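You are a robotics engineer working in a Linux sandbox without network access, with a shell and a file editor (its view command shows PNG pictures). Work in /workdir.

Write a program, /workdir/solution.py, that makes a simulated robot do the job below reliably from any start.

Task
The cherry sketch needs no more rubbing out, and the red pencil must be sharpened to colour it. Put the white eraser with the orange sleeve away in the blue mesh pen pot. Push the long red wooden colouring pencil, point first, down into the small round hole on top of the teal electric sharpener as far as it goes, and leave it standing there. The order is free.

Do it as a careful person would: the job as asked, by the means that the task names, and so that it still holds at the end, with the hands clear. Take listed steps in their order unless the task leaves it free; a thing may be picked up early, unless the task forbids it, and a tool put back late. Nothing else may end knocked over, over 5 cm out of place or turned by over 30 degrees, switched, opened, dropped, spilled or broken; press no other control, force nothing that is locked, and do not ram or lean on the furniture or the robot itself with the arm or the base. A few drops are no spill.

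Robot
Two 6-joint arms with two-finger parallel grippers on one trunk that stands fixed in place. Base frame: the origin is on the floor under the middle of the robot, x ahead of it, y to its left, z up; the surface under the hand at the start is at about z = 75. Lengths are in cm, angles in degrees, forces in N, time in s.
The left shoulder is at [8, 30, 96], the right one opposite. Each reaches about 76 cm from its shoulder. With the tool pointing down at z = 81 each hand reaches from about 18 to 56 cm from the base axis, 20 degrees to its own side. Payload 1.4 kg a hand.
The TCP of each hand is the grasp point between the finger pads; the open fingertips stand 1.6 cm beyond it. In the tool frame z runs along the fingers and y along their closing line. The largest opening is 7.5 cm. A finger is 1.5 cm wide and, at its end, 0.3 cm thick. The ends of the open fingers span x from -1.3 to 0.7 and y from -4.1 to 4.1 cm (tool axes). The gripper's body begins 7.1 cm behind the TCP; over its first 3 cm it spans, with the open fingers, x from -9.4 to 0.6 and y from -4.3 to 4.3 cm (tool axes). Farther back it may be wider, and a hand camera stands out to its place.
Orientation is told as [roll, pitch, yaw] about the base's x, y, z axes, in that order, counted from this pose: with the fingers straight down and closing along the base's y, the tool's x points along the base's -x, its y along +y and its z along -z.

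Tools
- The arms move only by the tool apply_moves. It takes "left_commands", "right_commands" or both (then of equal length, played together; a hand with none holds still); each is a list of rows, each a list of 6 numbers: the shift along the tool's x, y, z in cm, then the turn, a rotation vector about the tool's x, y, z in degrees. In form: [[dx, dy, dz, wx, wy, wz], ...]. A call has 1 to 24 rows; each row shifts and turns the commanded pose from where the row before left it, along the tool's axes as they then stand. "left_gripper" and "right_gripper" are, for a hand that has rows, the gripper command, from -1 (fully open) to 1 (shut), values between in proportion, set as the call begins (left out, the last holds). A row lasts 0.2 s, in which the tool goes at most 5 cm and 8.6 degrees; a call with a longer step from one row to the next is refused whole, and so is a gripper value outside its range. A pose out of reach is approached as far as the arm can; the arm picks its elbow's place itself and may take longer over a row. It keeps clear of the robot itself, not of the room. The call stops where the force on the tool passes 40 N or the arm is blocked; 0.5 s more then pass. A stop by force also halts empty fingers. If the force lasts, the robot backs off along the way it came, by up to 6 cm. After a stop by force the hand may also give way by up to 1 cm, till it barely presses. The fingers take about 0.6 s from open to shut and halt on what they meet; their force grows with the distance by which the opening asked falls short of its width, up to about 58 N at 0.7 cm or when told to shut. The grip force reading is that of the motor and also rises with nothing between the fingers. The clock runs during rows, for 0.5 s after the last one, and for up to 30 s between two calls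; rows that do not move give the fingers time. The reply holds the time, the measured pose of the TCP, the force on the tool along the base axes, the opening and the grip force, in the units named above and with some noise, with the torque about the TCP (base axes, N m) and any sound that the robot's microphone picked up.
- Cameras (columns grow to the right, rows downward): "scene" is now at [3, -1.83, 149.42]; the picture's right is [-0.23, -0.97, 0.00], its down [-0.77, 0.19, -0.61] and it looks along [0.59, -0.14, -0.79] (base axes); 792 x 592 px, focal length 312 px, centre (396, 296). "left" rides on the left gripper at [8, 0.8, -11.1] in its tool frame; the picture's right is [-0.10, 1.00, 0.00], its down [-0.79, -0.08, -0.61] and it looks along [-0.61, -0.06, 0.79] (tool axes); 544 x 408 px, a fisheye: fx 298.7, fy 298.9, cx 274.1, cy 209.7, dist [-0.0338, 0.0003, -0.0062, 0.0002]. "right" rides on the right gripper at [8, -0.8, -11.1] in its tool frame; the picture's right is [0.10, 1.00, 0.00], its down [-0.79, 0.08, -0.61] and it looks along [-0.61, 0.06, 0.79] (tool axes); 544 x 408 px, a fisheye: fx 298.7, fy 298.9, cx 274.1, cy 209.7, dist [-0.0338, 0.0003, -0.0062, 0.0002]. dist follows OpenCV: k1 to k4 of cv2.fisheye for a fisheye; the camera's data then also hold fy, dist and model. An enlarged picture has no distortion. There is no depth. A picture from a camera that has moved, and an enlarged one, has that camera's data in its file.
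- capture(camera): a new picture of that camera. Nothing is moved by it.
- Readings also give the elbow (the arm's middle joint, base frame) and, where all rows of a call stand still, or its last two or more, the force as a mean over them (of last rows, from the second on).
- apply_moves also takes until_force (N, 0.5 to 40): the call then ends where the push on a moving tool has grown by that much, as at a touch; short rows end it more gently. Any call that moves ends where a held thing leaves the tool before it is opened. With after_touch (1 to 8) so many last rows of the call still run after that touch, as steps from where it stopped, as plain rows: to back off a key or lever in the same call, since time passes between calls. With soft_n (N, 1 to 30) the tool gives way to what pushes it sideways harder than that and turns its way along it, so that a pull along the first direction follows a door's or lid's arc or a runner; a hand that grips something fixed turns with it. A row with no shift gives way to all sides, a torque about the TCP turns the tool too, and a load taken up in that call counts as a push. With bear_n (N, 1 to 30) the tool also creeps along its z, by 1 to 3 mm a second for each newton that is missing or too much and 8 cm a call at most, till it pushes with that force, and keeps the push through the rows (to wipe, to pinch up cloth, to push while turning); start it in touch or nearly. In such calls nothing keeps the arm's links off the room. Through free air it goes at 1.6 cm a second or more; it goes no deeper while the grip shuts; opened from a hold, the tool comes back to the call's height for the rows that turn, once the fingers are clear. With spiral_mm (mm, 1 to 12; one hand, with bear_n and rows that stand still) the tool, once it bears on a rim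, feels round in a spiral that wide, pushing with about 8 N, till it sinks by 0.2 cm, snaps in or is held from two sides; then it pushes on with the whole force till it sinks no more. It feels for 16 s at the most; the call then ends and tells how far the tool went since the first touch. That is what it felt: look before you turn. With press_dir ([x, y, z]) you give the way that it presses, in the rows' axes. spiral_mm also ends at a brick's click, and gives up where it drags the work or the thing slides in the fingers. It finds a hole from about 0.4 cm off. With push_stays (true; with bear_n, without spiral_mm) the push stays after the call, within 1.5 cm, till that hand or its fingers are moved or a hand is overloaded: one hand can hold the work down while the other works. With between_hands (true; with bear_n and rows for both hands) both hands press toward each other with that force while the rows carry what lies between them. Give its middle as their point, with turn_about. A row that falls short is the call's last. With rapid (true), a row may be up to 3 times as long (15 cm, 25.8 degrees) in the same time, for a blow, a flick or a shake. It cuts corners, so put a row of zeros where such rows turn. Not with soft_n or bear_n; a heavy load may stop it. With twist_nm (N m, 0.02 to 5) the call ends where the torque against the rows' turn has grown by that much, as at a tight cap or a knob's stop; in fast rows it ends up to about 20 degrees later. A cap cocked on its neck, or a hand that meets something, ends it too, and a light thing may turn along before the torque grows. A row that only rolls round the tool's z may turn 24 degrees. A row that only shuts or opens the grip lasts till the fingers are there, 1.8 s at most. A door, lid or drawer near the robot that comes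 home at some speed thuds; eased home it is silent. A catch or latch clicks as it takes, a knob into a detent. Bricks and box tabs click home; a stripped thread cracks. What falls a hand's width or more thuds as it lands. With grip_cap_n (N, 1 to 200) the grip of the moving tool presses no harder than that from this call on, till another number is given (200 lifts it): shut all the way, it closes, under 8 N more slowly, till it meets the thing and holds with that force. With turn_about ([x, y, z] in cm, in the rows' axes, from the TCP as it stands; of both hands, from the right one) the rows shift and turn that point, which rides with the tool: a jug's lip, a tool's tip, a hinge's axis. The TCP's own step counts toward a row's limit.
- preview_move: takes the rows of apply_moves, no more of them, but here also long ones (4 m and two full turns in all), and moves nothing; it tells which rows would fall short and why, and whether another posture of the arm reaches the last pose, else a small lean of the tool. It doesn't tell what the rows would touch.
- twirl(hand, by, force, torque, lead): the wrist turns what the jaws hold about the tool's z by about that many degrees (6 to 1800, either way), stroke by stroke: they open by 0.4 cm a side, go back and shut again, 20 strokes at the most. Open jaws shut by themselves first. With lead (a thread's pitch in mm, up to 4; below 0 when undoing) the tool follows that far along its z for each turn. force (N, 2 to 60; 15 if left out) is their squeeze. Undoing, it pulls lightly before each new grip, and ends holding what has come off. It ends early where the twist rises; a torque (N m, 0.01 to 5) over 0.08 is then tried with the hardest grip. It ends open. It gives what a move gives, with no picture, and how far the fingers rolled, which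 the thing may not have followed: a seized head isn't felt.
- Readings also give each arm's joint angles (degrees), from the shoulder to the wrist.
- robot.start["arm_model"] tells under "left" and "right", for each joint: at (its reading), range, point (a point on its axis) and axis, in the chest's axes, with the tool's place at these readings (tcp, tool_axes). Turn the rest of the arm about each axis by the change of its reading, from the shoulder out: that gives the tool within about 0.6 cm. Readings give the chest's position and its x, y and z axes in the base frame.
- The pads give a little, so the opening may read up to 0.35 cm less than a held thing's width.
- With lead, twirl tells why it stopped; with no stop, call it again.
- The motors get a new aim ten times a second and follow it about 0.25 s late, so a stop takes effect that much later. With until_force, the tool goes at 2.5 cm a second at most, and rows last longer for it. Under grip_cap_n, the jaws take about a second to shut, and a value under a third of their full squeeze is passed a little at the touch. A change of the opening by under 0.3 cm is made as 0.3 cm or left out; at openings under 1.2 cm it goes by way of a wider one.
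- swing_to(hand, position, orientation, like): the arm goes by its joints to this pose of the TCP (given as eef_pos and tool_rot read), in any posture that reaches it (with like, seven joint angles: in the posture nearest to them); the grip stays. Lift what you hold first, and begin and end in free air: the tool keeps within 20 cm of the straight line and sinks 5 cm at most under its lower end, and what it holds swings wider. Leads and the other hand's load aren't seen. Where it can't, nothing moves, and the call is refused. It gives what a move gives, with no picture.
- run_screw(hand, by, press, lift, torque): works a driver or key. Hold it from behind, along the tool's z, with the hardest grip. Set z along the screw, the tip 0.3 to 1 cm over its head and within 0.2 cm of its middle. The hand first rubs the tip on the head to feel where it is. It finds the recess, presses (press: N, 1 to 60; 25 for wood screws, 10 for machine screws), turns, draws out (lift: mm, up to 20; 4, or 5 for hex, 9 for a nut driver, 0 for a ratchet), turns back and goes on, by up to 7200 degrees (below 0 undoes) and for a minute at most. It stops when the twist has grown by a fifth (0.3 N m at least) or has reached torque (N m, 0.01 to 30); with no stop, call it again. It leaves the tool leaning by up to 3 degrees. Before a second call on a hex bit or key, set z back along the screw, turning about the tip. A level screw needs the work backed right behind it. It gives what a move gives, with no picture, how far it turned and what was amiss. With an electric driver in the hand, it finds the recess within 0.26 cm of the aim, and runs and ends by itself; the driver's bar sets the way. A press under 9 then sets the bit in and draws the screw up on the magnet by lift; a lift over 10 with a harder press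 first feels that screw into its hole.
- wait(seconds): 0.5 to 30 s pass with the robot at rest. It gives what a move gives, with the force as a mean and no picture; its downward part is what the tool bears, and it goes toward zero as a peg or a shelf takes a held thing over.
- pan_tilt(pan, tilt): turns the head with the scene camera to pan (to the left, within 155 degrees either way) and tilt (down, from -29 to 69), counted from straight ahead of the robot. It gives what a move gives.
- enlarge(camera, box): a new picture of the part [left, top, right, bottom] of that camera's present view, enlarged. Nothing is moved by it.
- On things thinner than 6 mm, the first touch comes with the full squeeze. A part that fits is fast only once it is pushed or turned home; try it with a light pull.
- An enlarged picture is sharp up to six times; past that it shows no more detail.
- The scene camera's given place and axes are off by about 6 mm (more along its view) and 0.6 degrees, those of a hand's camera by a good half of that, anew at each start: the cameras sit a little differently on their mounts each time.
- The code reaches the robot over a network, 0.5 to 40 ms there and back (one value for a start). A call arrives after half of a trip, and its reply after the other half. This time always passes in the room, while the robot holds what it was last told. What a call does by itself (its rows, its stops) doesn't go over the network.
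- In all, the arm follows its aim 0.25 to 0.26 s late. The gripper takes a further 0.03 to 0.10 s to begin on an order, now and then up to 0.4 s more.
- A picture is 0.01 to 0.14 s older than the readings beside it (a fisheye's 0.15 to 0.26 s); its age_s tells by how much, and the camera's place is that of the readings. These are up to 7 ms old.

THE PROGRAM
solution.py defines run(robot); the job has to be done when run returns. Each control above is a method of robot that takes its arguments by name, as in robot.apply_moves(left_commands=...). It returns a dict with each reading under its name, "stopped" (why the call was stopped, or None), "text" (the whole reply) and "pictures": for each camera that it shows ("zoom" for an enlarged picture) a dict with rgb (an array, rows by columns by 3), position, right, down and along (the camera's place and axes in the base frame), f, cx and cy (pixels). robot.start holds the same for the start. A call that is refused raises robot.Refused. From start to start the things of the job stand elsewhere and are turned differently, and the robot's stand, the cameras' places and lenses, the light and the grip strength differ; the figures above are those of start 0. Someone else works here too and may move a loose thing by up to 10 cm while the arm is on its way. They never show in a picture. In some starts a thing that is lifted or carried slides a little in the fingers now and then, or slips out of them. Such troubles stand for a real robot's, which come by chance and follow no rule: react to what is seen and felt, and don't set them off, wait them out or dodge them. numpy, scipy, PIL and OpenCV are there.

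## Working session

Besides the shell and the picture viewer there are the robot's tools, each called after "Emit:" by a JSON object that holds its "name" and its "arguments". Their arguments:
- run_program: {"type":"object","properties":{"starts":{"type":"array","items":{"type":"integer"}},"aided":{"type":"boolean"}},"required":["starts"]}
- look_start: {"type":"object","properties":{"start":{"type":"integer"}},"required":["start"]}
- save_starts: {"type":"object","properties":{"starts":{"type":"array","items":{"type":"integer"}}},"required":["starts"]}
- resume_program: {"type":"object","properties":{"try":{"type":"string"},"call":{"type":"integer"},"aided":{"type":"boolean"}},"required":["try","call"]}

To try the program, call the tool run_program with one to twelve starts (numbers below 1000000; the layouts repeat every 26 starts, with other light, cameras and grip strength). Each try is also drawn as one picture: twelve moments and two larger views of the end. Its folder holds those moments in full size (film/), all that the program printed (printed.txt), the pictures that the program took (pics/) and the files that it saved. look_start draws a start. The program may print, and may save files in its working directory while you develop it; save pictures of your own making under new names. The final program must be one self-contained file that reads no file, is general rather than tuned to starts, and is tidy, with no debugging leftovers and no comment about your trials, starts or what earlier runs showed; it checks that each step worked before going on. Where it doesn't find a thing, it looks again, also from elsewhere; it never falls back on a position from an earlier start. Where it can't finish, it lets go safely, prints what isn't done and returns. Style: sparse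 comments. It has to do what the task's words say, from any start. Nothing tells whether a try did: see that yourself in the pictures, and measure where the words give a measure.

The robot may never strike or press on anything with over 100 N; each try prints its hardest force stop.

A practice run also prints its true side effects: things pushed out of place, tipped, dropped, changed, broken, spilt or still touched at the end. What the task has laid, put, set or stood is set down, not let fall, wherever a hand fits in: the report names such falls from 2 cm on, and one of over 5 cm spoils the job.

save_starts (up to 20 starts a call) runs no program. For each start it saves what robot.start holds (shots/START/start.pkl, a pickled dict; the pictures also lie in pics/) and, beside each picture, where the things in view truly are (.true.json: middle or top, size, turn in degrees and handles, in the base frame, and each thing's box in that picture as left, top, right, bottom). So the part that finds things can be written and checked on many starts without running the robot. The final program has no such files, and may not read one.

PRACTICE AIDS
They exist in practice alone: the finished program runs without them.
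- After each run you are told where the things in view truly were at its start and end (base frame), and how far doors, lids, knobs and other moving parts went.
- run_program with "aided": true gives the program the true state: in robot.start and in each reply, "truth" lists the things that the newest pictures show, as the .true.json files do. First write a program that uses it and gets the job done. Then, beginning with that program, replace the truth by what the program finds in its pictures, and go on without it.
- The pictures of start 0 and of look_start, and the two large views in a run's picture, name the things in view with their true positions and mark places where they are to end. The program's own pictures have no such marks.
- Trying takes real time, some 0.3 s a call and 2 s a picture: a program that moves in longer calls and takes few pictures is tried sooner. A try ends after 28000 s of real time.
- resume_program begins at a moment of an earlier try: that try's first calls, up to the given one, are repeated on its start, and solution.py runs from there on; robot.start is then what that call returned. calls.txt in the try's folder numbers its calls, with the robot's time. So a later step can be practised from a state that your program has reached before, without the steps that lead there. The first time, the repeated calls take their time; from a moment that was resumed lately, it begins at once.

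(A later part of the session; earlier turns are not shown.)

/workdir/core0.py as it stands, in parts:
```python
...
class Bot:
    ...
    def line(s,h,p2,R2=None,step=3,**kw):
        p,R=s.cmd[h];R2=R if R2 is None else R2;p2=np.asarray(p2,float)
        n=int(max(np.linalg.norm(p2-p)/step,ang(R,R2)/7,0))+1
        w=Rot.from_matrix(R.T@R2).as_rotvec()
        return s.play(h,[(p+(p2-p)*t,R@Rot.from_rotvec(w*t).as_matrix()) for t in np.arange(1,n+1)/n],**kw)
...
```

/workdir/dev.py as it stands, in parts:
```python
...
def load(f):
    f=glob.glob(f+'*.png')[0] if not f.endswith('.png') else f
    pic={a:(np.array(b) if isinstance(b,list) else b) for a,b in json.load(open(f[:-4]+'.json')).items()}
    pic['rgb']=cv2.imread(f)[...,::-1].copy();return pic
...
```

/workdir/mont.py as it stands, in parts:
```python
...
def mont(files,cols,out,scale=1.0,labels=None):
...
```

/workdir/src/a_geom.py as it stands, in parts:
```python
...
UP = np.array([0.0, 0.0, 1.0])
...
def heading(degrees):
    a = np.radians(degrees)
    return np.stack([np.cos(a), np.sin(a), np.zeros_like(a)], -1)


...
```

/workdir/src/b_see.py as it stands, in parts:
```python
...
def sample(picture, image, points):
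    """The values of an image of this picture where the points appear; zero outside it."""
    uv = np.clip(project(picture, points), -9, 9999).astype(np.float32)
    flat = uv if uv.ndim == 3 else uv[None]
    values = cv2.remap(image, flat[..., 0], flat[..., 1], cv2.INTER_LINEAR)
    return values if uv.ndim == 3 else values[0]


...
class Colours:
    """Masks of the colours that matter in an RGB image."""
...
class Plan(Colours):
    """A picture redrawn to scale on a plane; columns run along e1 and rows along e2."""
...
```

```bash
cd /workdir && cat src/b_see.py
```

```text
# ---------------------------------------------------------------- seeing

Pencil = namedtuple("Pencil", "point forward")
Eraser = namedtuple("Eraser", "centre along size")
Sharpener = namedtuple("Sharpener", "mouth facing")
Shaft = namedtuple("Shaft", "ends width seen wood")

SLEEVE_LENGTH = 3.6
PAINTED_LENGTH = PENCIL_LENGTH - PENCIL_CONE


def camera_axes(picture):
    return np.array([picture["right"], picture["down"], picture["along"]])


def project(picture, points):
    d = (points - picture["position"]) @ camera_axes(picture).T
    if picture.get("model") == "fisheye":
        off = np.maximum(np.hypot(d[..., 0], d[..., 1]), 1e-9)
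        t = np.arctan2(off, d[..., 2])
        scale = t * np.polyval([*picture["dist"][::-1], 1], t * t) / off
    else:
        scale = 1 / np.maximum(d[..., 2], 1e-3)
    focal = np.array([picture["f"], picture.get("fy", picture["f"])])
    return d[..., :2] * scale[..., None] * focal + [picture["cx"] - 0.5, picture["cy"] - 0.5]


def sample(picture, image, points):
    """The values of an image of this picture where the points appear; zero outside it."""
    uv = np.clip(project(picture, points), -9, 9999).astype(np.float32)
    flat = uv if uv.ndim == 3 else uv[None]
    values = cv2.remap(image, flat[..., 0], flat[..., 1], cv2.INTER_LINEAR)
    return values if uv.ndim == 3 else values[0]


def disc(diameter):
    size = 2 * int(diameter / 2) + 1
    return cv2.getStructuringElement(cv2.MORPH_ELLIPSE, (size, size))


def opened(mask, diameter):
    return cv2.morphologyEx(mask.astype(np.uint8), cv2.MORPH_OPEN, disc(diameter)) > 0


def closed(mask, diameter):
    return cv2.morphologyEx(mask.astype(np.uint8), cv2.MORPH_CLOSE, disc(diameter)) > 0


def pixels_per_cm(picture, point):
    return picture["f"] / norm(point - picture["position"])


def ring(centre, radius, count=72):
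    return centre + radius * heading(np.arange(count) * 360.0 / count)


class Colours:
    """Masks of the colours that matter in an RGB image."""

    def __init__(self, rgb):
        smooth = cv2.GaussianBlur(rgb.astype(np.float32) / 255, (0, 0), 0.8)
        hue, sat, val = cv2.split(cv2.cvtColor(smooth, cv2.COLOR_RGB2HSV))
        hue[hue > 300] -= 360

        def tint(low, high, least_sat, least_val):
            return (hue > low) & (hue < high) & (sat > least_sat) & (val > least_val)

        self.red = tint(-14, 16, 0.42, 0.13)
        self.orange = tint(12, 36, 0.55, 0.16)
        self.wood = tint(12, 44, 0.2, 0.25) & (sat < 0.68)
        self.yellow = tint(38, 66, 0.68, 0.2)
        self.teal = tint(140, 207, 0.26, 0.1)
        self.blue = tint(208, 250, 0.36, 0.12)
        self.white = (sat < 0.3) & (val > 0.42)
        self.dark = (val < 0.3) & (sat < 0.55)


class Plan(Colours):
    """A picture redrawn to scale on a plane; columns run along e1 and rows along e2."""

    def __init__(self, picture, centre, half, cell, e1=X, e2=Y):
        self.picture, self.centre, self.cell, self.e1, self.e2 = picture, centre, cell, e1, e2
        self.u, self.v = (np.arange(-int(h / cell), int(h / cell) + 1) * cell for h in half)
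        self.points = self.place(*np.meshgrid(self.u, self.v))
        super().__init__(sample(picture, picture["rgb"], self.points))

    def place(self, u, v):
        return self.centre + np.multiply.outer(u, self.e1) + np.multiply.outer(v, self.e2)

    def pattern(self, rule, reach):
        """A filter kernel that holds rule(distance from its middle), scaled to sum to one."""
        steps = np.arange(-int(reach / self.cell), int(reach / self.cell) + 1) * self.cell
        kernel = rule(np.hypot(*np.meshgrid(steps, steps))).astype(np.float32)
        return kernel / kernel.sum()

    def share(self, mask, inner, outer):
        """For each cell, the share of the mask between two distances from it."""
        kernel = self.pattern(lambda r: (r >= inner) & (r <= outer), outer)
        return cv2.filter2D(mask.astype(np.float32), -1, kernel, borderType=cv2.BORDER_CONSTANT)

    def peaks(self, score, least, apart, most=4):
        score, found = score.copy(), []
        while len(found) < most and score.max() > least:
            found.append(self.points[np.unravel_index(score.argmax(), score.shape)])
            score[norm(self.points - found[-1]) < apart] = -1
        return found


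def climb(score, start, steps, rounds=5):
    """Pattern search for the highest score, halving the steps each round."""
    best, steps = np.array(start, float), np.array(steps, float)
    top = score(best)
    for _ in range(rounds):
        for _ in range(12):
            tries = [best + sign * step for step in np.diag(steps) for sign in (1, -1)]
            scores = [score(t) for t in tries]
            if max(scores) <= top:
                break
            best, top = tries[int(np.argmax(scores))], max(scores)
        steps /= 2
    return best, top


def trace_shaft(picture, centre, along, across):
    """Follows a thin red band from near centre and returns its ends, or None."""
    for _ in range(3):
        strip = Plan(picture, centre, (19, 1.4), 0.05, along, across)
        red = closed(strip.red, 5)
        core = red[np.abs(strip.v) < 0.26].mean(0) > 0.5
        columns = np.nonzero(core)[0]
        if len(columns) < 30:
            return None
        runs = np.split(columns, np.nonzero(np.diff(columns) > 1)[0] + 1)
        runs = [run for run in runs if len(run) > 9]
        chains = [np.concatenate(runs[i:j + 1]) for i in range(len(runs)) for j in range(i, len(runs))
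                  if (runs[j][-1] - runs[i][0]) * strip.cell < PAINTED_LENGTH + 2.5 or i == j]
        if not chains:
            return None
        labels = np.cumsum(np.diff(red, axis=0, prepend=False), axis=0) * red
        band = (labels == labels[np.abs(strip.v) < 0.26].max(0)) & red
        widths = band.sum(0) * strip.cell
        thin = (widths > 0.4) & (widths < 1.1)
        columns = max(chains, key=lambda c: thin[c].sum() - 0.15 * (c[-1] - c[0]))
        good = columns[thin[columns]]
        if len(good) < 30:
            return None
        middles = (band[:, good] * strip.v[:, None]).sum(0) / band[:, good].sum(0)
        line = least_squares(lambda k: k[0] + k[1] * strip.u[good] - middles, [0.0, 0.0],
                             loss="cauchy", f_scale=0.04).x
        ends = strip.place(strip.u[columns[[0, -1]]], line[0] + line[1] * strip.u[columns[[0, -1]]])
        normal = np.cross(along, across)
        centre, along = ends.mean(0), unit(ends[1] - ends[0])
        across = np.cross(normal, along)
    wood = []
    for end, outward in ((ends[0], -along), (ends[1], along)):
        beyond = Plan(picture, end + 0.65 * outward, (0.4, 0.15), 0.05, outward, across)
        wood.append(beyond.wood.mean() - 0.5 * (beyond.yellow | beyond.white).mean())
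    order = np.argsort(wood)[::-1]
    straight = np.abs(line[0] + line[1] * strip.u[good] - middles) < 0.12
    return Shaft(ends[order], np.median(widths[good]), straight.sum() * strip.cell, np.array(wood)[order])


def find_shafts(plan, directions=np.arange(180.0)):
    """Thin red bands in a plan, the longest first. The end that shows more bare wood comes first."""
    red = closed(plan.red, 0.25 / plan.cell)
    rows, columns = np.nonzero(red & ~opened(red, 1.15 / plan.cell))
    uv = np.stack([plan.u[columns], plan.v[rows]], -1)[::max(1, len(rows) // 6000)]
    normals = heading(directions + 90)[:, :2]
    profile = np.r_[[-0.5] * 5, [0.0] * 2, [1.0] * 7, [0.0] * 2, [-0.5] * 5]
    shafts = []
    for _ in range(5):
        if len(uv) < 20:
            break
        offsets = uv @ normals.T
        bins = np.round((offsets - offsets.min()) / 0.1).astype(int) + 10
        votes = np.array([np.convolve(np.bincount(b, minlength=bins.max() + 11), profile, "same") for b in bins.T])
        k, peak = np.unravel_index(votes.argmax(), votes.shape)
        near = np.abs(bins[:, k] - peak)
        if not (near <= 3).any():
            break
        middle = np.median(uv[near <= 3] @ [normals[k, 1], -normals[k, 0]])
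        across = normals[k, 0] * plan.e1 + normals[k, 1] * plan.e2
        along = normals[k, 1] * plan.e1 - normals[k, 0] * plan.e2
        centre = plan.centre + across * (offsets.min() + (peak - 10) * 0.1) + along * middle
        shaft = trace_shaft(plan.picture, centre, along, across)
        if shaft:
            shafts.append(shaft)
        uv = uv[near > 6]
    return sorted(shafts, key=lambda s: -s.seen)


def pencil_of(shaft):
    forward = unit(shaft.ends[0] - shaft.ends[1])
    return Pencil(shaft.ends[0] + PENCIL_CONE * forward, forward)


def box_corners(centre, along, size):
    signs = np.array(grid(*[(-0.5, 0.5)] * 3)).T
    return centre + (signs * size) @ np.array([along, np.cross(UP, along), UP])


def outline(picture, corners, origin, shape):
    """The share of each pixel of a crop that a convex solid covers."""
    hull = cv2.convexHull(np.round((project(picture, corners) - origin) * 16).astype(np.int32))
    return cv2.fillConvexPoly(np.zeros(shape, np.uint8), hull, 255, cv2.LINE_AA, 4) / np.float32(255)


def eraser_spots(plan):
    """Places in a plan where an orange patch of about the sleeve's size lies."""
    orange = opened(closed(plan.orange, 0.35 / plan.cell), 0.8 / plan.cell)
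    count, labels, stats, _ = cv2.connectedComponentsWithStats(orange.astype(np.uint8))
    areas = stats[:, cv2.CC_STAT_AREA] * plan.cell ** 2
    kept = sorted((k for k in range(1, count) if 2 < areas[k] < 60), key=lambda k: abs(np.log(areas[k] / 10)))
    return [plan.points[labels == k].mean(0) for k in kept]


def fit_eraser(picture, spot, sizes, height_doubt):
    """Fits the eraser's shape to the orange patch at spot. Returns it with the quality of the match."""
    density = pixels_per_cm(picture, spot)
    shrink = min(1.0, 22 / density)
    rgb = cv2.resize(picture["rgb"], None, fx=shrink, fy=shrink, interpolation=cv2.INTER_AREA)
    picture = dict(picture, **{k: picture[k] * shrink for k in ("f", "fy", "cx", "cy") if k in picture})
    density *= shrink
    reach = int(5.5 * density)
    middle = project(picture, spot).round()
    origin = middle - reach
    shape = (2 * reach + 1,) * 2
    colours = Colours(cv2.warpAffine(rgb, np.float32([[1, 0, -origin[0]], [0, 1, -origin[1]]]), shape))
    orange = opened(closed(colours.orange, 0.45 * density), 0.4 * density).astype(np.float32)
    known = 1 - cv2.dilate(colours.dark.astype(np.uint8), disc(3)).astype(np.float32)
    sight = unit(spot - picture["position"])
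    moves = axes(UP, sight).T

    def parts(k, size):
        sleeve, along = spot + UP * (size[2] - ERASER_SIZE[2]) / 2 + k[:3] @ moves, heading(k[3])
        bare = sleeve + along * size[0] / 2
        cover = outline(picture, box_corners(sleeve, along, (SLEEVE_LENGTH, *size[1:])), origin, shape)
        end = outline(picture, box_corners(bare, along, (size[0] - SLEEVE_LENGTH, *size[1:])), origin, shape)
        if (picture["position"] - sleeve) @ along > SLEEVE_LENGTH / 2:
            return sleeve, cover * (1 - end), end
        return sleeve, cover, end * (1 - cover)

    def match(k, size):
        sleeve, cover, end = parts(k, size)
        both = (cover * orange * known).sum()
        overlap = both / max(((cover + orange) * known).sum() - both, 1)
        white = (end * colours.white).sum() / max((end * known).sum(), 20)
        return overlap + 0.1 * white - 0.02 * ((sleeve[2] - DESK - size[2] / 2) / height_doubt) ** 2

    starts = [(np.array([0, 0, 0, yaw]), size) for size in sizes for yaw in np.arange(0, 360, 20.0)]
    fits = [(*climb(lambda k: match(k, size), k, (0.4, 0.4, 0.4, 8), 1), size) for k, size in starts]
    fits = [(*climb(lambda k: match(k, size), k, (0.2, 0.2, 0.4, 4), 4), size)
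            for k, _, size in sorted(fits, key=lambda f: -f[1])[:3]]
    k, quality, size = max(fits, key=lambda f: f[1])
    along = heading(k[3])
    return Eraser(parts(k, size)[0] + along * (size[0] - SLEEVE_LENGTH) / 2, along, size), quality


def find_pot(picture, centre, half, height_doubt=0.2):
    """The middle of the pot's rim near centre, or None."""
    level = centre * FLAT + UP * (DESK + POT_HEIGHT - 0.3)
    density = pixels_per_cm(picture, level)
    colours = Colours(picture["rgb"])
    solid = opened(colours.blue, 0.22 * density).astype(np.float32)
    solid = cv2.GaussianBlur(solid, (0, 0), max(0.14 * density, 0.6))
    plan = Plan(picture, level, half, 0.12)
    blue = sample(picture, solid, plan.points)
    rim = POT_RADIUS - 0.15
    rough = plan.share(blue, rim - 0.25, rim + 0.25) - 0.5 * plan.share(blue, rim + 0.8, rim + 1.2) \
        - 0.5 * plan.share(blue, rim - 1.4, rim - 0.9)
    best, best_score = None, 0.55
    for spot in plan.peaks(rough, 0.12, 1.5):
        moves = axes(UP, spot - picture["position"]).T

        def score(k):
            c = spot + k @ moves
            return sample(picture, solid, ring(c, rim, 120)).mean() - 0.02 * ((c[2] - level[2]) / height_doubt) ** 2

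        k, on_rim = climb(score, np.zeros(3), (0.2, 0.2, 0.4))
        found = spot + k @ moves
        floor = np.vstack([ring(found - UP * (POT_HEIGHT - 0.7), r, 24) for r in (2.5, 3.5)])
        filled = sample(picture, colours.blue.astype(np.float32), floor).mean()
        around = sample(picture, solid, ring(found, rim + 1.0)).mean()
        if on_rim > 0.3 and on_rim + 0.5 * filled - 0.5 * around > best_score:
            best, best_score = found + 0.3 * UP, on_rim + 0.5 * filled - 0.5 * around
    return best


def find_mouth(picture, centre, half):
    """The middle of the funnel, a round island in the teal, on the level of the sharpener's top; or None."""
    plan = Plan(picture, centre * FLAT + UP * (DESK + SHARPENER_HEIGHT), half, 0.1)
    score = plan.share(plan.teal, 1.2, 1.6) - plan.share(plan.teal, 0, 0.8) - plan.share(plan.yellow, 0, 0.8)
    for spot in plan.peaks(score, 0.45, 2.0):
        for _ in range(2):
            edge = funnel_edge(picture, spot)
            if len(edge) < 30:
                break
            fit = least_squares(lambda k: norm(edge[:, :2] - k[:2]) - k[2], [*spot[:2], FUNNEL_RADIUS],
                                loss="cauchy", f_scale=0.05)
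            spot = np.r_[fit.x[:2], spot[2]]
        else:
            if abs(fit.x[2] / FUNNEL_RADIUS - 1) < 0.25 and (np.abs(fit.fun) < 0.15).sum() > 36:
                return spot
    return None


def funnel_edge(picture, spot):
    """Points at which the teal begins, going outward from spot."""
    radii = np.arange(0.4, 1.7, 0.02)
    spokes = heading(np.arange(0, 360, 5.0))
    rgb = sample(picture, picture["rgb"], spot + radii[:, None, None] * spokes)
    colours = Colours(rgb)
    teal = cv2.blur(colours.teal.astype(np.float32), (1, 7))
    first = (teal > 0.5).argmax(0)
    found = (teal > 0.95).any(0) & (first > 0) & ~colours.red.any(0)
    return (spot + radii[first, None] * spokes)[found]


def fit_sharpener(picture, mouth):
    """The way the sharpener faces, from its teal outline."""
    shape = picture["rgb"].shape[:2]
    teal = closed(Colours(picture["rgb"]).teal, pixels_per_cm(picture, mouth)).astype(np.float32)
    turret = outline(picture, np.vstack([ring(mouth - UP * 0.5, 2.6), ring(mouth - UP * 3, 3.0)]), 0, shape)

    def overlap(facing):
        body = box_corners(mouth * FLAT - 1.8 * facing + UP * (DESK + 4.4), facing, (11, 8.4, 8.2))
        return (np.maximum(outline(picture, body, 0, shape), turret) * (teal - 0.5)).sum()

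    return Sharpener(mouth, max(heading(np.arange(0, 360, 5.0)), key=overlap))
```

```bash
cd /workdir && cat src/c_rig.py src/dbg.py e3.py dev.py t1.py; ls; ls runs shots | head -80
```

```text
# ---------------------------------------------------------------- moving

class Room:
    """What is known to stand on the desk."""

    def __init__(self):
        self.pot = None
        self.sharpener = None
        self.pencil_stands = False

    def gaps(self, centres, radii, without=None):
        """The distance of each ball from the nearest standing thing."""
        gap = np.full(centres.shape[:-1], 50.0)
        if self.pot is not None and without != "pot":
            gap = np.minimum(gap, drum_distance(centres, self.pot, POT_RADIUS, POT_HEIGHT))
        if self.sharpener is not None and without != "sharpener":
            mouth, facing = self.sharpener
            along, across = (centres - mouth) @ facing, np.abs((centres - mouth) @ np.cross(UP, facing))
            body = outside(np.abs(along + 1.8) - 5.5, across - 4.2, centres[..., 2] - DESK - 8.6)
            tray = outside(np.abs(along - 4) - 1.5, across - 2, centres[..., 2] - DESK - 4.6)
            gap = np.minimum.reduce([gap, body, tray, drum_distance(centres, mouth, 3.0, SHARPENER_HEIGHT)])
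            if self.pencil_stands:
                gap = np.minimum(gap, drum_distance(centres, mouth, 1.5, SHARPENER_HEIGHT + PENCIL_LENGTH))
        return gap - radii


class Arm:
    """One arm: its readings, the pose last commanded, and moves that keep clear of the room."""

    def __init__(self, robot, readings, room, name):
        self.robot, self.readings, self.room, self.name = robot, readings, room, name
        self.aim = self.pose
        self.opening = FULL_OPENING
        self.load = None
        self.partner = None
        self.camera_shift = np.zeros(3)

    @property
    def pose(self):
        rot = Rotation.from_euler("xyz", self.readings[self.name + "_tool_rot"], degrees=True)
        return np.array(self.readings[self.name + "_eef_pos"]), rot.as_matrix() @ np.diag([-1.0, 1, -1])

    @property
    def width(self):
        return self.readings[self.name + "_gripper_width"]

    @property
    def q(self):
        return joints(self.name, *self.pose)[0]

    def balls(self, q=None, opening=None):
        return arm_balls(self.name, self.q if q is None else q,
                         self.opening if opening is None else opening, self.load)

    def play(self, poses, **options):
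        """Sends the arm through the poses. Returns why it was stopped, or None."""
        for first in range(0, len(poses), 24):
            rows = []
            for p, r in poses[first:first + 24]:
                before, axes_ = self.aim
                spin = Rotation.from_matrix(axes_.T @ r).as_rotvec(degrees=True)
                rows.append([round(float(v), 4) for v in (*(axes_.T @ (p - before)), *spin)])
                self.aim = p, r
            reply = self.robot.apply_moves(**{self.name + "_commands": rows}, **options)
            self.readings.update(reply)
            trace(self, reply, options)
            if reply["stopped"]:
                self.aim = self.pose
                return reply["stopped"]
        return None

    def slide(self, p, r=None, step=1.5, **options):
        """Moves the commanded pose along a straight line and lets the arm come to rest."""
        p0, r0 = self.aim
        spin = Rotation.from_matrix(r0.T @ (r0 if r is None else r)).as_rotvec()
        count = int(max(norm(p - p0) / step, np.degrees(norm(spin)) / 4)) + 1
        shares = [*(np.arange(1, count + 1) / count), 1.0]
        return self.play([(p0 + (p - p0) * t, r0 @ Rotation.from_rotvec(spin * t).as_matrix()) for t in shares],
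                         **options)

    def shift(self, by, **options):
        return self.slide(self.aim[0] + by, **options)

    def settle(self, p, r=None, within=0.15, tries=4):
        """Brings the measured pose to p, against the sag and friction of the joints."""
        for _ in range(tries):
            miss = p - self.pose[0]
            if norm(miss) < within and (r is None or turn_size(r, self.pose[1]) < 1.5):
                return
            aim = self.aim[0] + miss
            aim = p + (aim - p) * min(1.0, 2.0 / max(norm(aim - p), 1e-6))
            if self.slide(aim, r):
                raise Trouble("the %s arm was stopped" % self.name)
            r = None

    def grip(self, opening):
        self.play([self.aim] * 3, **{self.name + "_gripper": float(1 - 2 * opening / FULL_OPENING)})
        self.opening = max(opening, self.width)

    def clearance(self, q):
        """For each row of joint angles, the least distance to desk, standing things and other arm."""
        centres, radii = self.balls(q)
        gap = np.minimum(self.room.gaps(centres, radii), centres[..., 2] - radii - DESK - 1.0).min(-1)
        other = self.partner.balls()
        return np.minimum(gap, [ball_gap((c, radii), other) - 0.5 for c in centres])

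    def route(self, start, goal):
        """A clear chain of joint angles from start to goal."""
        def filled(stops):
            counts = [int(np.abs(b - a).max() / 3) + 2 for a, b in zip(stops, stops[1:])]
            return np.vstack([np.linspace(a, b, n) for a, b, n in zip(stops, stops[1:], counts)])

        raised = np.array([0, -1.0, 0, 0, 0, 0])
        heights = sorted(((a, b) for a in (0, 6, 12, 20, 30) for b in (0, 6, 12, 20, 30)), key=sum)
        options = [[start, start + raised * a, goal + raised * b, goal] for a, b in heights]
        rng = np.random.default_rng(0)
        for _ in range(150):
            middle = (start + goal) / 2 + raised * 12 + rng.normal(0, 18, 6)
            options.append([start, start + raised * rng.uniform(0, 12), np.clip(middle, JOINT_LOW, JOINT_HIGH),
                            goal + raised * rng.uniform(0, 12), goal])
        ends = self.clearance(np.array([start, goal]))
        best, best_excess = None, -1.5
        for stops in options:
            path = filled(stops)
            tcp = chain(self.name, path)[0]
            needed = np.minimum.reduce([np.full(len(path), 2.5), ends[0] - 0.2 + 0.15 * norm(tcp - tcp[0]),
                                        ends[1] - 0.2 + 0.15 * norm(tcp - tcp[-1])])
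            gap = self.clearance(path)
            excess = (gap - needed).min()
            if excess >= 0:
                return path
            if excess > best_excess and gap.min() > min(1.0, ends.min() - 0.2):
                best, best_excess = path, excess
        if best is None:
            raise Trouble("no clear way for the %s arm" % self.name)
        return best

    def travel(self, p, r):
        """Goes to a pose by a clear way, starting and ending gently."""
        if norm(self.aim[0] - self.pose[0]) > 2.5 or turn_size(self.aim[1], self.pose[1]) > 6:
            self.aim = self.pose
        path = self.route(joints(self.name, *self.aim)[0], joints(self.name, p, r)[0])
        tcp, tool, _ = chain(self.name, path)
        spins = Rotation.from_matrix(np.swapaxes(tool[:-1], 1, 2) @ tool[1:]).magnitude()
        pace = 1.0 if self.load is None else 0.75
        effort = np.r_[0, np.cumsum(np.maximum(norm(np.diff(tcp, axis=0)) / 4, np.degrees(spins) / 7) / pace + 1e-6)]
        count = int(effort[-1]) + 3
        speed = np.minimum(1, (np.minimum(np.arange(count), np.arange(count)[::-1]) + 0.5) / 2)
        marks = effort[-1] * np.cumsum(speed) / speed.sum()
        tcp, tool, _ = chain(self.name, np.stack([np.interp(marks, effort, column) for column in path.T], -1))
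        if self.play([*zip(tcp, tool), (tcp[-1], tool[-1])]):
            raise Trouble("the %s arm was stopped on its way" % self.name)

    def park(self):
        """Takes the arm aside, out of the scene camera's view of the desk."""
        p, r, _ = chain(self.name, np.array([28.0 * SIDE[self.name], 8, 105, 47, 0, 0]))
        if norm(p - self.pose[0]) > 3:
            self.travel(p, r)
import pickle as _pk
_log=open('log.txt','w')
np.set_printoptions(precision=2,suppress=True,linewidth=200)
def log(*a): print(*a,file=_log,flush=True)
def truth(readings,n):
    t=[t for t in readings.get('truth',[]) if t['name']==n];return t[0] if t else None
def trace(arm,reply,options):
    p,r=arm.pose;pc,rc=arm.aim
    t=truth(reply,'blunt colouring pencil')
    extra=[l for l in reply['text'].split('\n') if not l.startswith(('left','right','chest','head pan','clock'))]
    log('   mv',arm.name[0],reply['clock'],'at',p,'err',p-pc,round(turn_size(r,rc),1),'F',reply[arm.name+'_force'],'w',arm.width,options or '',reply['stopped'] or '',extra or '',(t['centre'],t['tilt'],t['foot_top_z']) if t else '')
def grip_axes(u,roll,a):
    down=unit(-UP+u*u[...,2:]);n=carried(turn(u,roll),down);a=np.radians(a)[...,None]
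    return axes(u*np.cos(a)-n*np.sin(a),u*np.sin(a)+n*np.cos(a))
def project(pic,P):
    d=(np.asarray(P,float)-pic['position'])@np.array([pic['right'],pic['down'],pic['along']]).T
    if pic.get('model')=='fisheye':
        r=np.hypot(d[...,0],d[...,1]);t=np.arctan2(r,d[...,2]);k=pic['dist']
        s=t*(1+k[0]*t**2+k[1]*t**4+k[2]*t**6+k[3]*t**8)/np.maximum(r,1e-9)
    else: s=1/d[...,2]
    return np.stack([pic['cx']+pic['f']*d[...,0]*s,pic['cy']+pic.get('fy',pic['f'])*d[...,1]*s],-1)
def run(robot):
    rd=dict(robot.start);room=Room();L=Arm(robot,rd,room,'left');R=Arm(robot,rd,room,'right');L.partner,R.partner=R,L
    sc=robot.start['pictures']['scene']
    def zoom(cam,pic,P,half):
        u,v=project(pic,P);H,W=pic['rgb'].shape[:2];k=.75 if cam=='scene' else 1
        return robot.enlarge(camera=cam,box=[int(max(0,u-half)),int(max(0,v-half*k)),int(min(W,u+half)),int(min(H,v+half*k))])['pictures']['zoom']
    room.pot=np.array(truth(rd,'pen pot')['centre']);m=truth(rd,"sharpener's mouth");mouth=np.array(m['top'])+[0,0,3.8]
    room.sharpener=Sharpener(mouth,heading(m['yaw']-90.))
    L.park();R.park();robot.capture(camera='scene');robot.capture(camera='left');robot.capture(camera='right')
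    c=np.array(truth(rd,'blunt colouring pencil')['centre']);u=-X;L1=4.2
    g=(c+u*(8.55-L1))*FLAT+UP*DESK
    for lean in range(15,50,3):
        r=leaning(u,lean);p=g-r@[0.3,0,1.6]
        if joints('right',p+UP*4,r)[1]>4:break
    R.grip(3);R.travel(p+UP*4,r);R.settle(p+UP*4);robot.capture(camera='right')
    R.slide(R.aim[0]*FLAT+UP*(p[2]+1));R.settle(p*FLAT+UP*R.pose[0][2]);R.slide(R.aim[0]*FLAT+UP*(p[2]-1.6));robot.capture(camera='right')
    R.slide(R.aim[0]*FLAT+UP*(R.pose[0][2]-.6));R.grip(0);robot.capture(camera='right');zoom('scene',sc,c,60)
    R.shift(UP*5);robot.capture(camera='right')
    P=np.array([48,3,88.]);u=heading(255.)*np.cos(np.radians(30))-UP*np.sin(np.radians(30))
    r1=grip_axes(u,np.array(15.),np.array(-lean*1.));r2=grip_axes(u,np.array(90.),np.array(35.))
    p1=P+u*3.2-r1@[0,0,1.2];p2=P-u*3.2+r2@[0,0,.5]
    R.travel(p1,r1);R.settle(p1);L.grip(4)
    L.travel(p2-r2[:,2]*5,r2);robot.capture(camera='left');L.slide(p2);L.settle(p2);robot.capture(camera='left');robot.capture(camera='right');zoom('scene',sc,P,70)
    L.grip(0);R.grip(3);R.shift(-r1[:,2]*5);robot.capture(camera='left')
    w=mouth+heading(265.)*22+UP*10;look=unit(mouth+UP*4-w);rw=axes(-UP,look)@turn(Y,np.array(15.))
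    pw=w-rw@[8,-.8,-11.1]-look*10
    log(joints('right',pw,rw));R.grip(7.5);R.travel(pw,rw)
    r=leaning(-heading(-40.),np.array(55.));p=mouth+UP*(10.6+1.5)+r@[0,0,.5]
    L.travel(p+UP*2,r);L.slide(p);L.settle(p)
    pic=robot.capture(camera='right')['pictures']['right'];zoom('right',pic,mouth+UP*5,100);zoom('right',pic,mouth+UP,45);robot.capture(camera='left');zoom('scene',sc,mouth+UP*6,66)
    t=truth(rd,'blunt colouring pencil');log(t)
    for k in range(8):
        L.shift(-UP*1)
        if k in(1,3,7):zoom('right',pic,mouth+UP*5,100)
    L.play([L.aim]*5,bear_n=12,press_dir=(L.aim[1].T@-UP).tolist());zoom('right',pic,mouth+UP*5,100)
    L.aim=L.pose
    L.grip(3);zoom('right',pic,mouth+UP*5,100);L.shift(heading(140.)*6+UP*2);zoom('scene',sc,mouth+UP*6,66)
import json,glob,time,os
exec(open('/workdir/src/a_geom.py').read());exec(open('/workdir/src/b_see.py').read())
from mont import mont
np.set_printoptions(precision=2,suppress=True,linewidth=200)
def load(f):
    f=glob.glob(f+'*.png')[0] if not f.endswith('.png') else f
    pic={a:(np.array(b) if isinstance(b,list) else b) for a,b in json.load(open(f[:-4]+'.json')).items()}
    pic['rgb']=cv2.imread(f)[...,::-1].copy();return pic
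def draw(pic,lines=(),dots=(),im=None):
    im=pic['rgb'][...,::-1].copy() if im is None else im
    for l in lines: cv2.polylines(im,[np.round(project(pic,np.array(l))*16).astype(np.int32)],False,(0,255,0),1,cv2.LINE_AA,4)
    for d in dots: cv2.circle(im,tuple(np.round(project(pic,np.array(d))).astype(int).tolist()),2,(255,0,255),-1)
    return im
def boxlines(e):
    c=box_corners(e.centre,e.along,e.size);return [c[[0,1,3,2,0,4,5,7,6,4]],c[[1,5]],c[[3,7]],c[[2,6]]]
def shot_truth(s):
    T={}
    for c in ('left','right','scene'):
        for t in json.load(open(f'shots/{s}/pics/000_{c}.true.json'))['things']: T[t['name']]=t
    return T
from dev import *
out=[];R='runs/003_start6/pics/';Q='runs/006_start6/pics/'
for f in (R+'001',Q+'018',Q+'010',Q+'013','runs/005_start2/pics/005','runs/005_start0/pics/005','runs/005_start2/pics/013'):
    try: p=load(f)
    except Exception: print('no',f);continue
    t=time.time();pl=Plan(p,np.array([50,-5,75.6]),(15,15),.08);im=draw(p)
    for s in eraser_spots(pl)[:1]:
        e,q=fit_eraser(p,s,[ERASER_SIZE,(5,1.2,2.1)],1.0);print(f,s,e,q,time.time()-t);draw(p,boxlines(e),im=im)
    t=time.time()
    for s in find_shafts(Plan(p,np.array([50,3,75.4]),(15,15),.08)): print('   ',s.ends.ravel(),s[1:],time.time()-t);draw(p,[s.ends],[pencil_of(s).point],im=im)
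    out.append(im)
for f in (R+'002',R+'000_right','runs/005_start2/pics/021','runs/005_start2/pics/022'):
    try: p=load(f)
    except Exception: print('no',f);continue
    t=time.time();c=find_pot(p,np.array([45,-20,80.]),(12,12),1);print(f,c,time.time()-t);out.append(draw(p,[ring(c,4)]) if c is not None else draw(p))
for f in (R+'004',Q+'051',Q+'053'):
    p=load(f);t=time.time();m=find_mouth(p,np.array([55,17,80.]),(8,8));print(f,m,time.time()-t)
    if m is None: out.append(draw(p));continue
    e=funnel_edge(p,m);s=fit_sharpener(p,m);print(np.median(norm(e-m)),np.degrees(np.arctan2(s.facing[1],s.facing[0])),time.time()-t)
    out.append(draw(p,[ring(m,1)]+boxlines(Eraser(m*FLAT-1.8*s.facing+UP*79.4,s.facing,(11,8.4,8.2)))+[ring(m-UP*.5,2.6),ring(m-UP*3,3)]))
mont(out,4,'v/a.png',.7)
core0.py
dev.py
e1.py
e2.py
e3.py
ho.py
hs.py
kin.py
mont.py
ov.py
pics
reach.py
runs
shots
solution.py
src
start0
t1.py
tab.py
tips.py
v
runs:
003_start6
004_start6
005_start0
005_start2
005_start26
005_start28
006_start6

shots:
0
1
10
11
12
13
14
15
16
17
18
19
2
20
21
22
23
24
25
26
27
28
29
3
30
31
32
33
34
35
36
37
38
39
4
5
6
7
8
9
```

View /workdir/v/a.png

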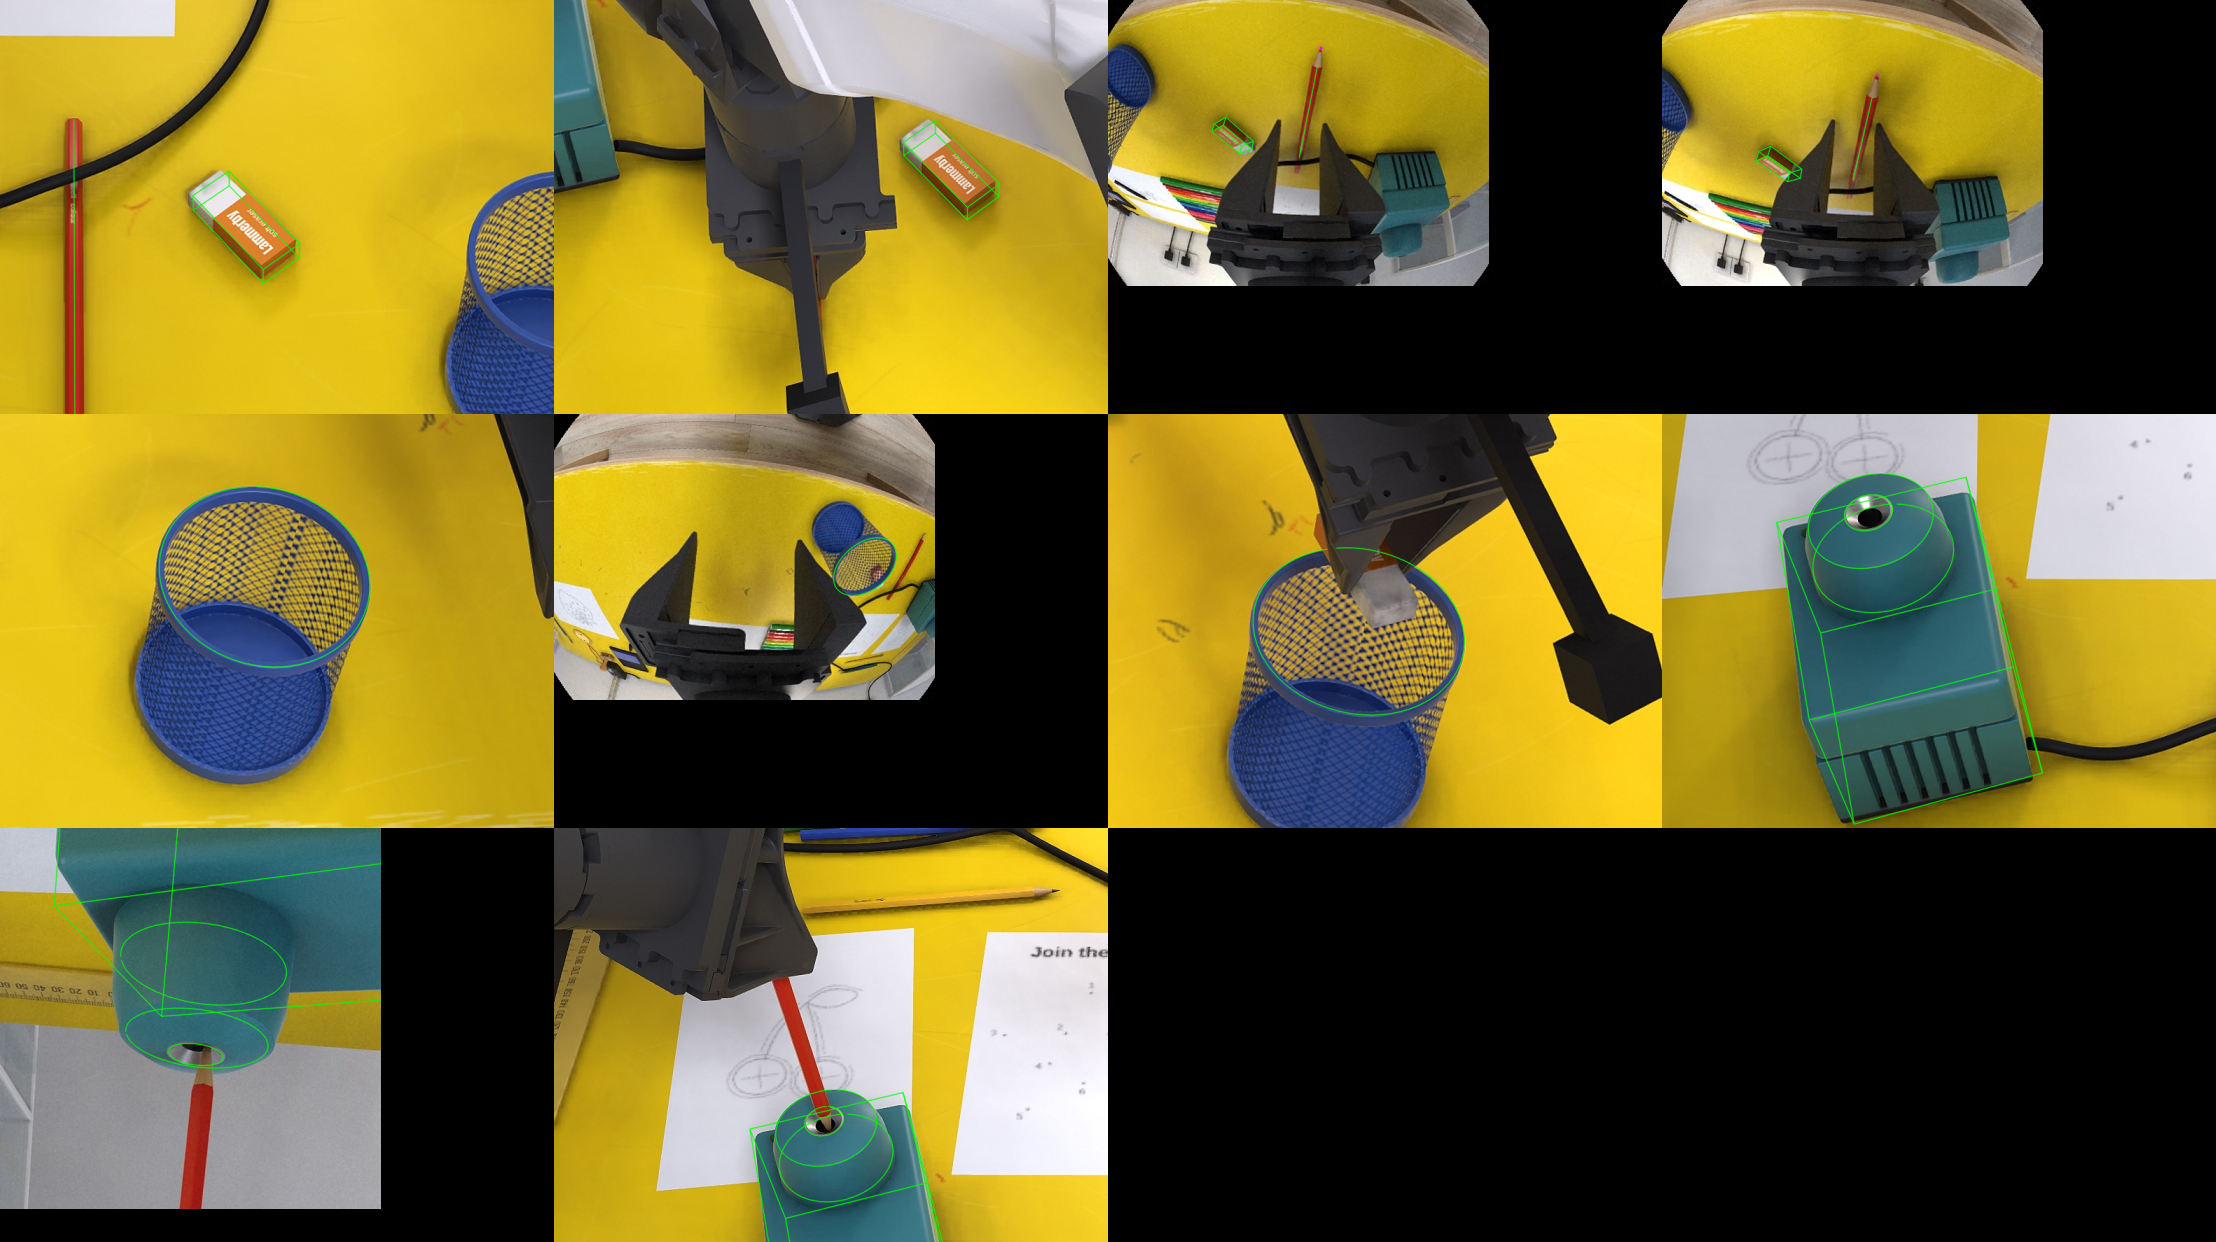

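View /workdir/start0/pics/000_scene.png

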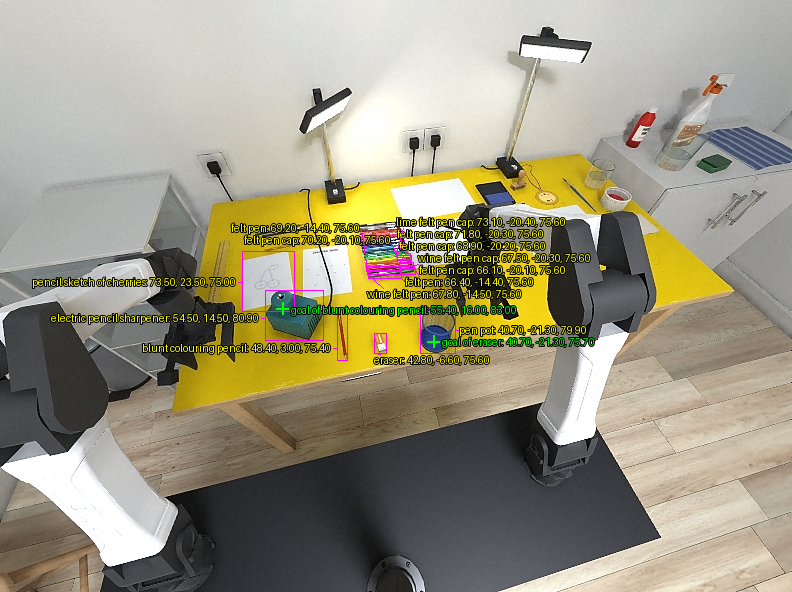

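```bash
cd /workdir && cat mont.py; ls runs/003_start6/pics runs/005_start0/pics | tr '\n' ' '; python3 -c "
import json
print(json.dumps(json.load(open('shots/6/pics/000_scene.true.json')))[:3500])"
```

```text
import cv2,numpy as np,sys
def mont(files,cols,out,scale=1.0,labels=None):
    ims=[cv2.imread(f) if isinstance(f,str) else f for f in files]
    ims=[cv2.resize(i,None,fx=scale,fy=scale,interpolation=cv2.INTER_AREA if scale<1 else cv2.INTER_CUBIC) for i in ims]
    h=max(i.shape[0] for i in ims);w=max(i.shape[1] for i in ims)
    rows=-(-len(ims)//cols)
    M=np.zeros((rows*h,cols*w,3),np.uint8)
    for k,i in enumerate(ims):
        M[k//cols*h:k//cols*h+i.shape[0],k%cols*w:k%cols*w+i.shape[1]]=i
        if labels: cv2.putText(M,str(labels[k]),(k%cols*w+3,k//cols*h+14),0,0.5,(255,0,255),1)
    cv2.imwrite(out,M)
if __name__=='__main__':
    mont(sys.argv[4:],int(sys.argv[2]),sys.argv[1],float(sys.argv[3]),[f.split('/')[-1][:-4] for f in sys.argv[4:]])
runs/003_start6/pics: 000_left.json 000_left.png 000_right.json 000_right.png 000_scene.json 000_scene.png 001_zoom.json 001_zoom.png 002_zoom.json 002_zoom.png 003_zoom.json 003_zoom.png 004_zoom.json 004_zoom.png 005_zoom.json 005_zoom.png  runs/005_start0/pics: 000_left.json 000_left.png 000_right.json 000_right.png 000_scene.json 000_scene.png 004_right.json 004_right.png 012_right.json 012_right.png 017_right.json 017_right.png 020_right.json 020_right.png 021_zoom.json 021_zoom.png 027_right.json 027_right.png 028_zoom.json 028_zoom.png 031_right.json 031_right.png 032_zoom.json 032_zoom.png {"time_s": 0.0, "things": [{"name": "eraser", "centre": [51.0, -4.4, 75.6], "size": [5.0, 2.1, 1.2], "yaw": 38.0, "tilt": 0, "foot_top_z": [75.0, 76.2], "box": [384, 327, 405, 348]}, {"name": "pen pot", "centre": [42.8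, -16.7, 79.9], "size": [8.0, 8.0, 9.8], "yaw": 101.0, "tilt": 0, "foot_top_z": [75.0, 84.8], "box": [433, 327, 479, 385]}, {"name": "blunt colouring pencil", "centre": [48.4, 3.0, 75.4], "size": [0.8, 0.7, 17.1], "yaw": -90.0, "tilt": 90, "foot_top_z": [75.0, 75.7], "box": [360, 317, 364, 383]}, {"name": "sharpener's mouth", "top": [57.4, 17.5, 83.0], "size": [1.0, 1.0], "yaw": 102.0}, {"name": "electric pencil sharpener", "centre": [55.6, 17.1, 80.9], "size": [8.4, 11.0, 11.8], "yaw": 102.0, "tilt": 0, "foot_top_z": [75.0, 86.8], "box": [275, 281, 323, 348]}, {"name": "felt pen cap", "centre": [66.1, -20.1, 75.6], "size": [1.3, 1.3, 4.4], "yaw": -3.0, "tilt": 90, "foot_top_z": [75.0, 76.3], "box": [443, 282, 461, 287]}, {"name": "wine felt pen cap", "centre": [67.5, -20.3, 75.6], "size": [1.3, 1.3, 4.4], "yaw": 87.0, "tilt": 90, "foot_top_z": [75.0, 76.3], "box": [443, 278, 460, 282]}, {"name": "felt pen cap", "centre": [68.9, -20.2, 75.6], "size": [1.3, 1.3, 4.4], "yaw": -3.0, "tilt": 90, "foot_top_z": [75.0, 76.3], "box": [442, 274, 459, 278]}, {"name": "felt pen", "centre": [66.4, -14.4, 75.6], "size": [1.3, 1.3, 13.9], "yaw": -3.0, "tilt": 90, "foot_top_z": [75.0, 76.3], "box": [402, 282, 443, 287]}, {"name": "felt pen cap", "centre": [70.2, -20.1, 75.6], "size": [1.3, 1.3, 4.4], "yaw": -3.0, "tilt": 90, "foot_top_z": [74.7, 76.6], "box": [441, 270, 458, 274]}, {"name": "wine felt pen", "centre": [67.8, -14.5, 75.6], "size": [1.3, 1.3, 13.9], "yaw": 87.0, "tilt": 90, "foot_top_z": [75.0, 76.3], "box": [402, 278, 443, 282]}, {"name": "felt pen cap", "centre": [71.8, -20.3, 75.6], "size": [1.3, 1.3, 4.4], "yaw": -3.0, "tilt": 90, "foot_top_z": [75.0, 76.3], "box": [441, 266, 458, 271]}, {"name": "felt pen", "centre": [69.2, -14.4, 75.6], "size": [1.3, 1.3, 13.9], "yaw":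 -3.0, "tilt": 90, "foot_top_z": [75.0, 76.3], "box": [402, 274, 442, 278]}, {"name": "lime felt pen cap", "centre": [73.1, -20.4, 75.6], "size": [1.3, 1.3, 4.4], "yaw": -4.0, "tilt": 90, "foot_top_z": [75.0, 76.3], "box": [440, 262, 457, 266]}, {"name": "pencil sketch of cherries", "centre": [73.5, 23.5, 75.0], "corners": [[84.5, 16.9, 75.0], [83.5, 31.6, 75.0], [62.5, 30.1, 75.0], [63.5, 15.4, 75.0]], "top_z": 75.0, "own_corners": [[62.5, 30.1, 75.0], [63.5, 15.4, 75.0], [84.5, 16.9, 75.0], [83.5, 31.6, 75.0]], "lies_open": 1.0, "box": [251, 242, 313, 305]}, {"name": "felt pen", "centre": [70.6, -14.4, 75.6], "size": [1.3, 1.3, 13.9], "yaw": -3.0, "tilt": 90, "foot_top_z": [74.7, 76.6], "box": [401, 270, 441, 275]}]}
```

```bash
cd /workdir && cat > t2.py <<'E'
from dev import *
p=load('runs/003_start6/pics/001')
c=np.array([50.5,-2.95,76.2]);a=heading(38.)
pl=sample(p,p['rgb'],Plan(p,c,(4.5,3),.01,a,np.cross(UP,a)).points)
col=Colours(pl);im=pl[...,::-1].copy()
for k in range(0,901,50): cv2.line(im,(k,0),(k,15),(0,0,0));
for k in range(0,601,50): cv2.line(im,(0,k),(15,k),(0,0,0));
m=im.copy();m[col.orange]=(255,0,255);m[col.white]=(255,255,0)
mont([im,m],2,'v/a.png',1)
hsv=cv2.cvtColor(pl.astype(np.float32)/255,cv2.COLOR_RGB2HSV)
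for x in range(150,760,25): print(x,hsv[230,x],hsv[390,x])
for y in range(150,480,15): print(y,hsv[y,330])
print(p['position'])
E
python3 t2.py
```

```text
150 [48.51  0.88  0.84] [43.29  0.89  0.62]
175 [48.27  0.88  0.8 ] [27.56  0.86  0.62]
200 [29.8   0.93  0.64] [28.63  0.89  0.67]
225 [28.81  0.8   0.86] [28.65  0.8   0.87]
250 [28.46  0.8   0.86] [28.65  0.8   0.87]
275 [28.14  0.79  0.87] [28.65  0.8   0.87]
300 [28.14  0.79  0.87] [28.47  0.8   0.87]
325 [28.47  0.79  0.87] [28.47  0.79  0.87]
350 [28.81  0.8   0.87] [28.31  0.8   0.87]
375 [28.14  0.79  0.87] [28.64  0.8   0.87]
400 [28.81  0.79  0.88] [28.47  0.8   0.87]
425 [28.47  0.79  0.87] [28.47  0.8   0.87]
450 [28.3   0.79  0.87] [28.14  0.8   0.87]
475 [28.47  0.79  0.88] [28.31  0.79  0.88]
500 [28.65  0.79  0.88] [28.65  0.8   0.87]
525 [33.6   0.62  0.79] [25.71  0.38  0.86]
550 [47.01  0.49  0.78] [315.     0.02   0.93]
575 [46.96  0.47  0.76] [288.     0.02   0.93]
600 [46.81  0.45  0.79] [315.     0.02   0.93]
625 [47.74  0.47  0.78] [300.     0.02   0.92]
650 [47.78  0.54  0.78] [285.     0.02   0.9 ]
675 [48.22  0.53  0.79] [315.     0.02   0.88]
700 [48.86  0.79  0.83] [40.71  0.16  0.69]
725 [49.26  0.86  0.87] [48.08  0.85  0.67]
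750 [49.54  0.86  0.89] [49.21  0.85  0.82]
150 [49.06  0.87  0.86]
165 [48.63  0.87  0.85]
180 [48.97  0.86  0.84]
195 [49.21  0.86  0.81]
210 [48.21  0.86  0.77]
225 [30.7   0.79  0.85]
240 [28.3   0.79  0.87]
255 [29.15  0.8   0.87]
270 [32.68  0.45  0.98]
285 [33.79  0.34  1.  ]
300 [28.64  0.79  0.87]
315 [28.65  0.8   0.87]
330 [47.14  0.16  1.  ]
345 [49.09  0.09  1.  ]
360 [40.8  0.1  1. ]
375 [28.03  0.74  0.8 ]
390 [28.81  0.8   0.87]
405 [28.65  0.8   0.87]
420 [28.64  0.79  0.87]
435 [27.36  0.9   0.55]
450 [27.46  0.9   0.51]
465 [27.37  0.91  0.49]
[  3.33  -0.46 149.59]
```

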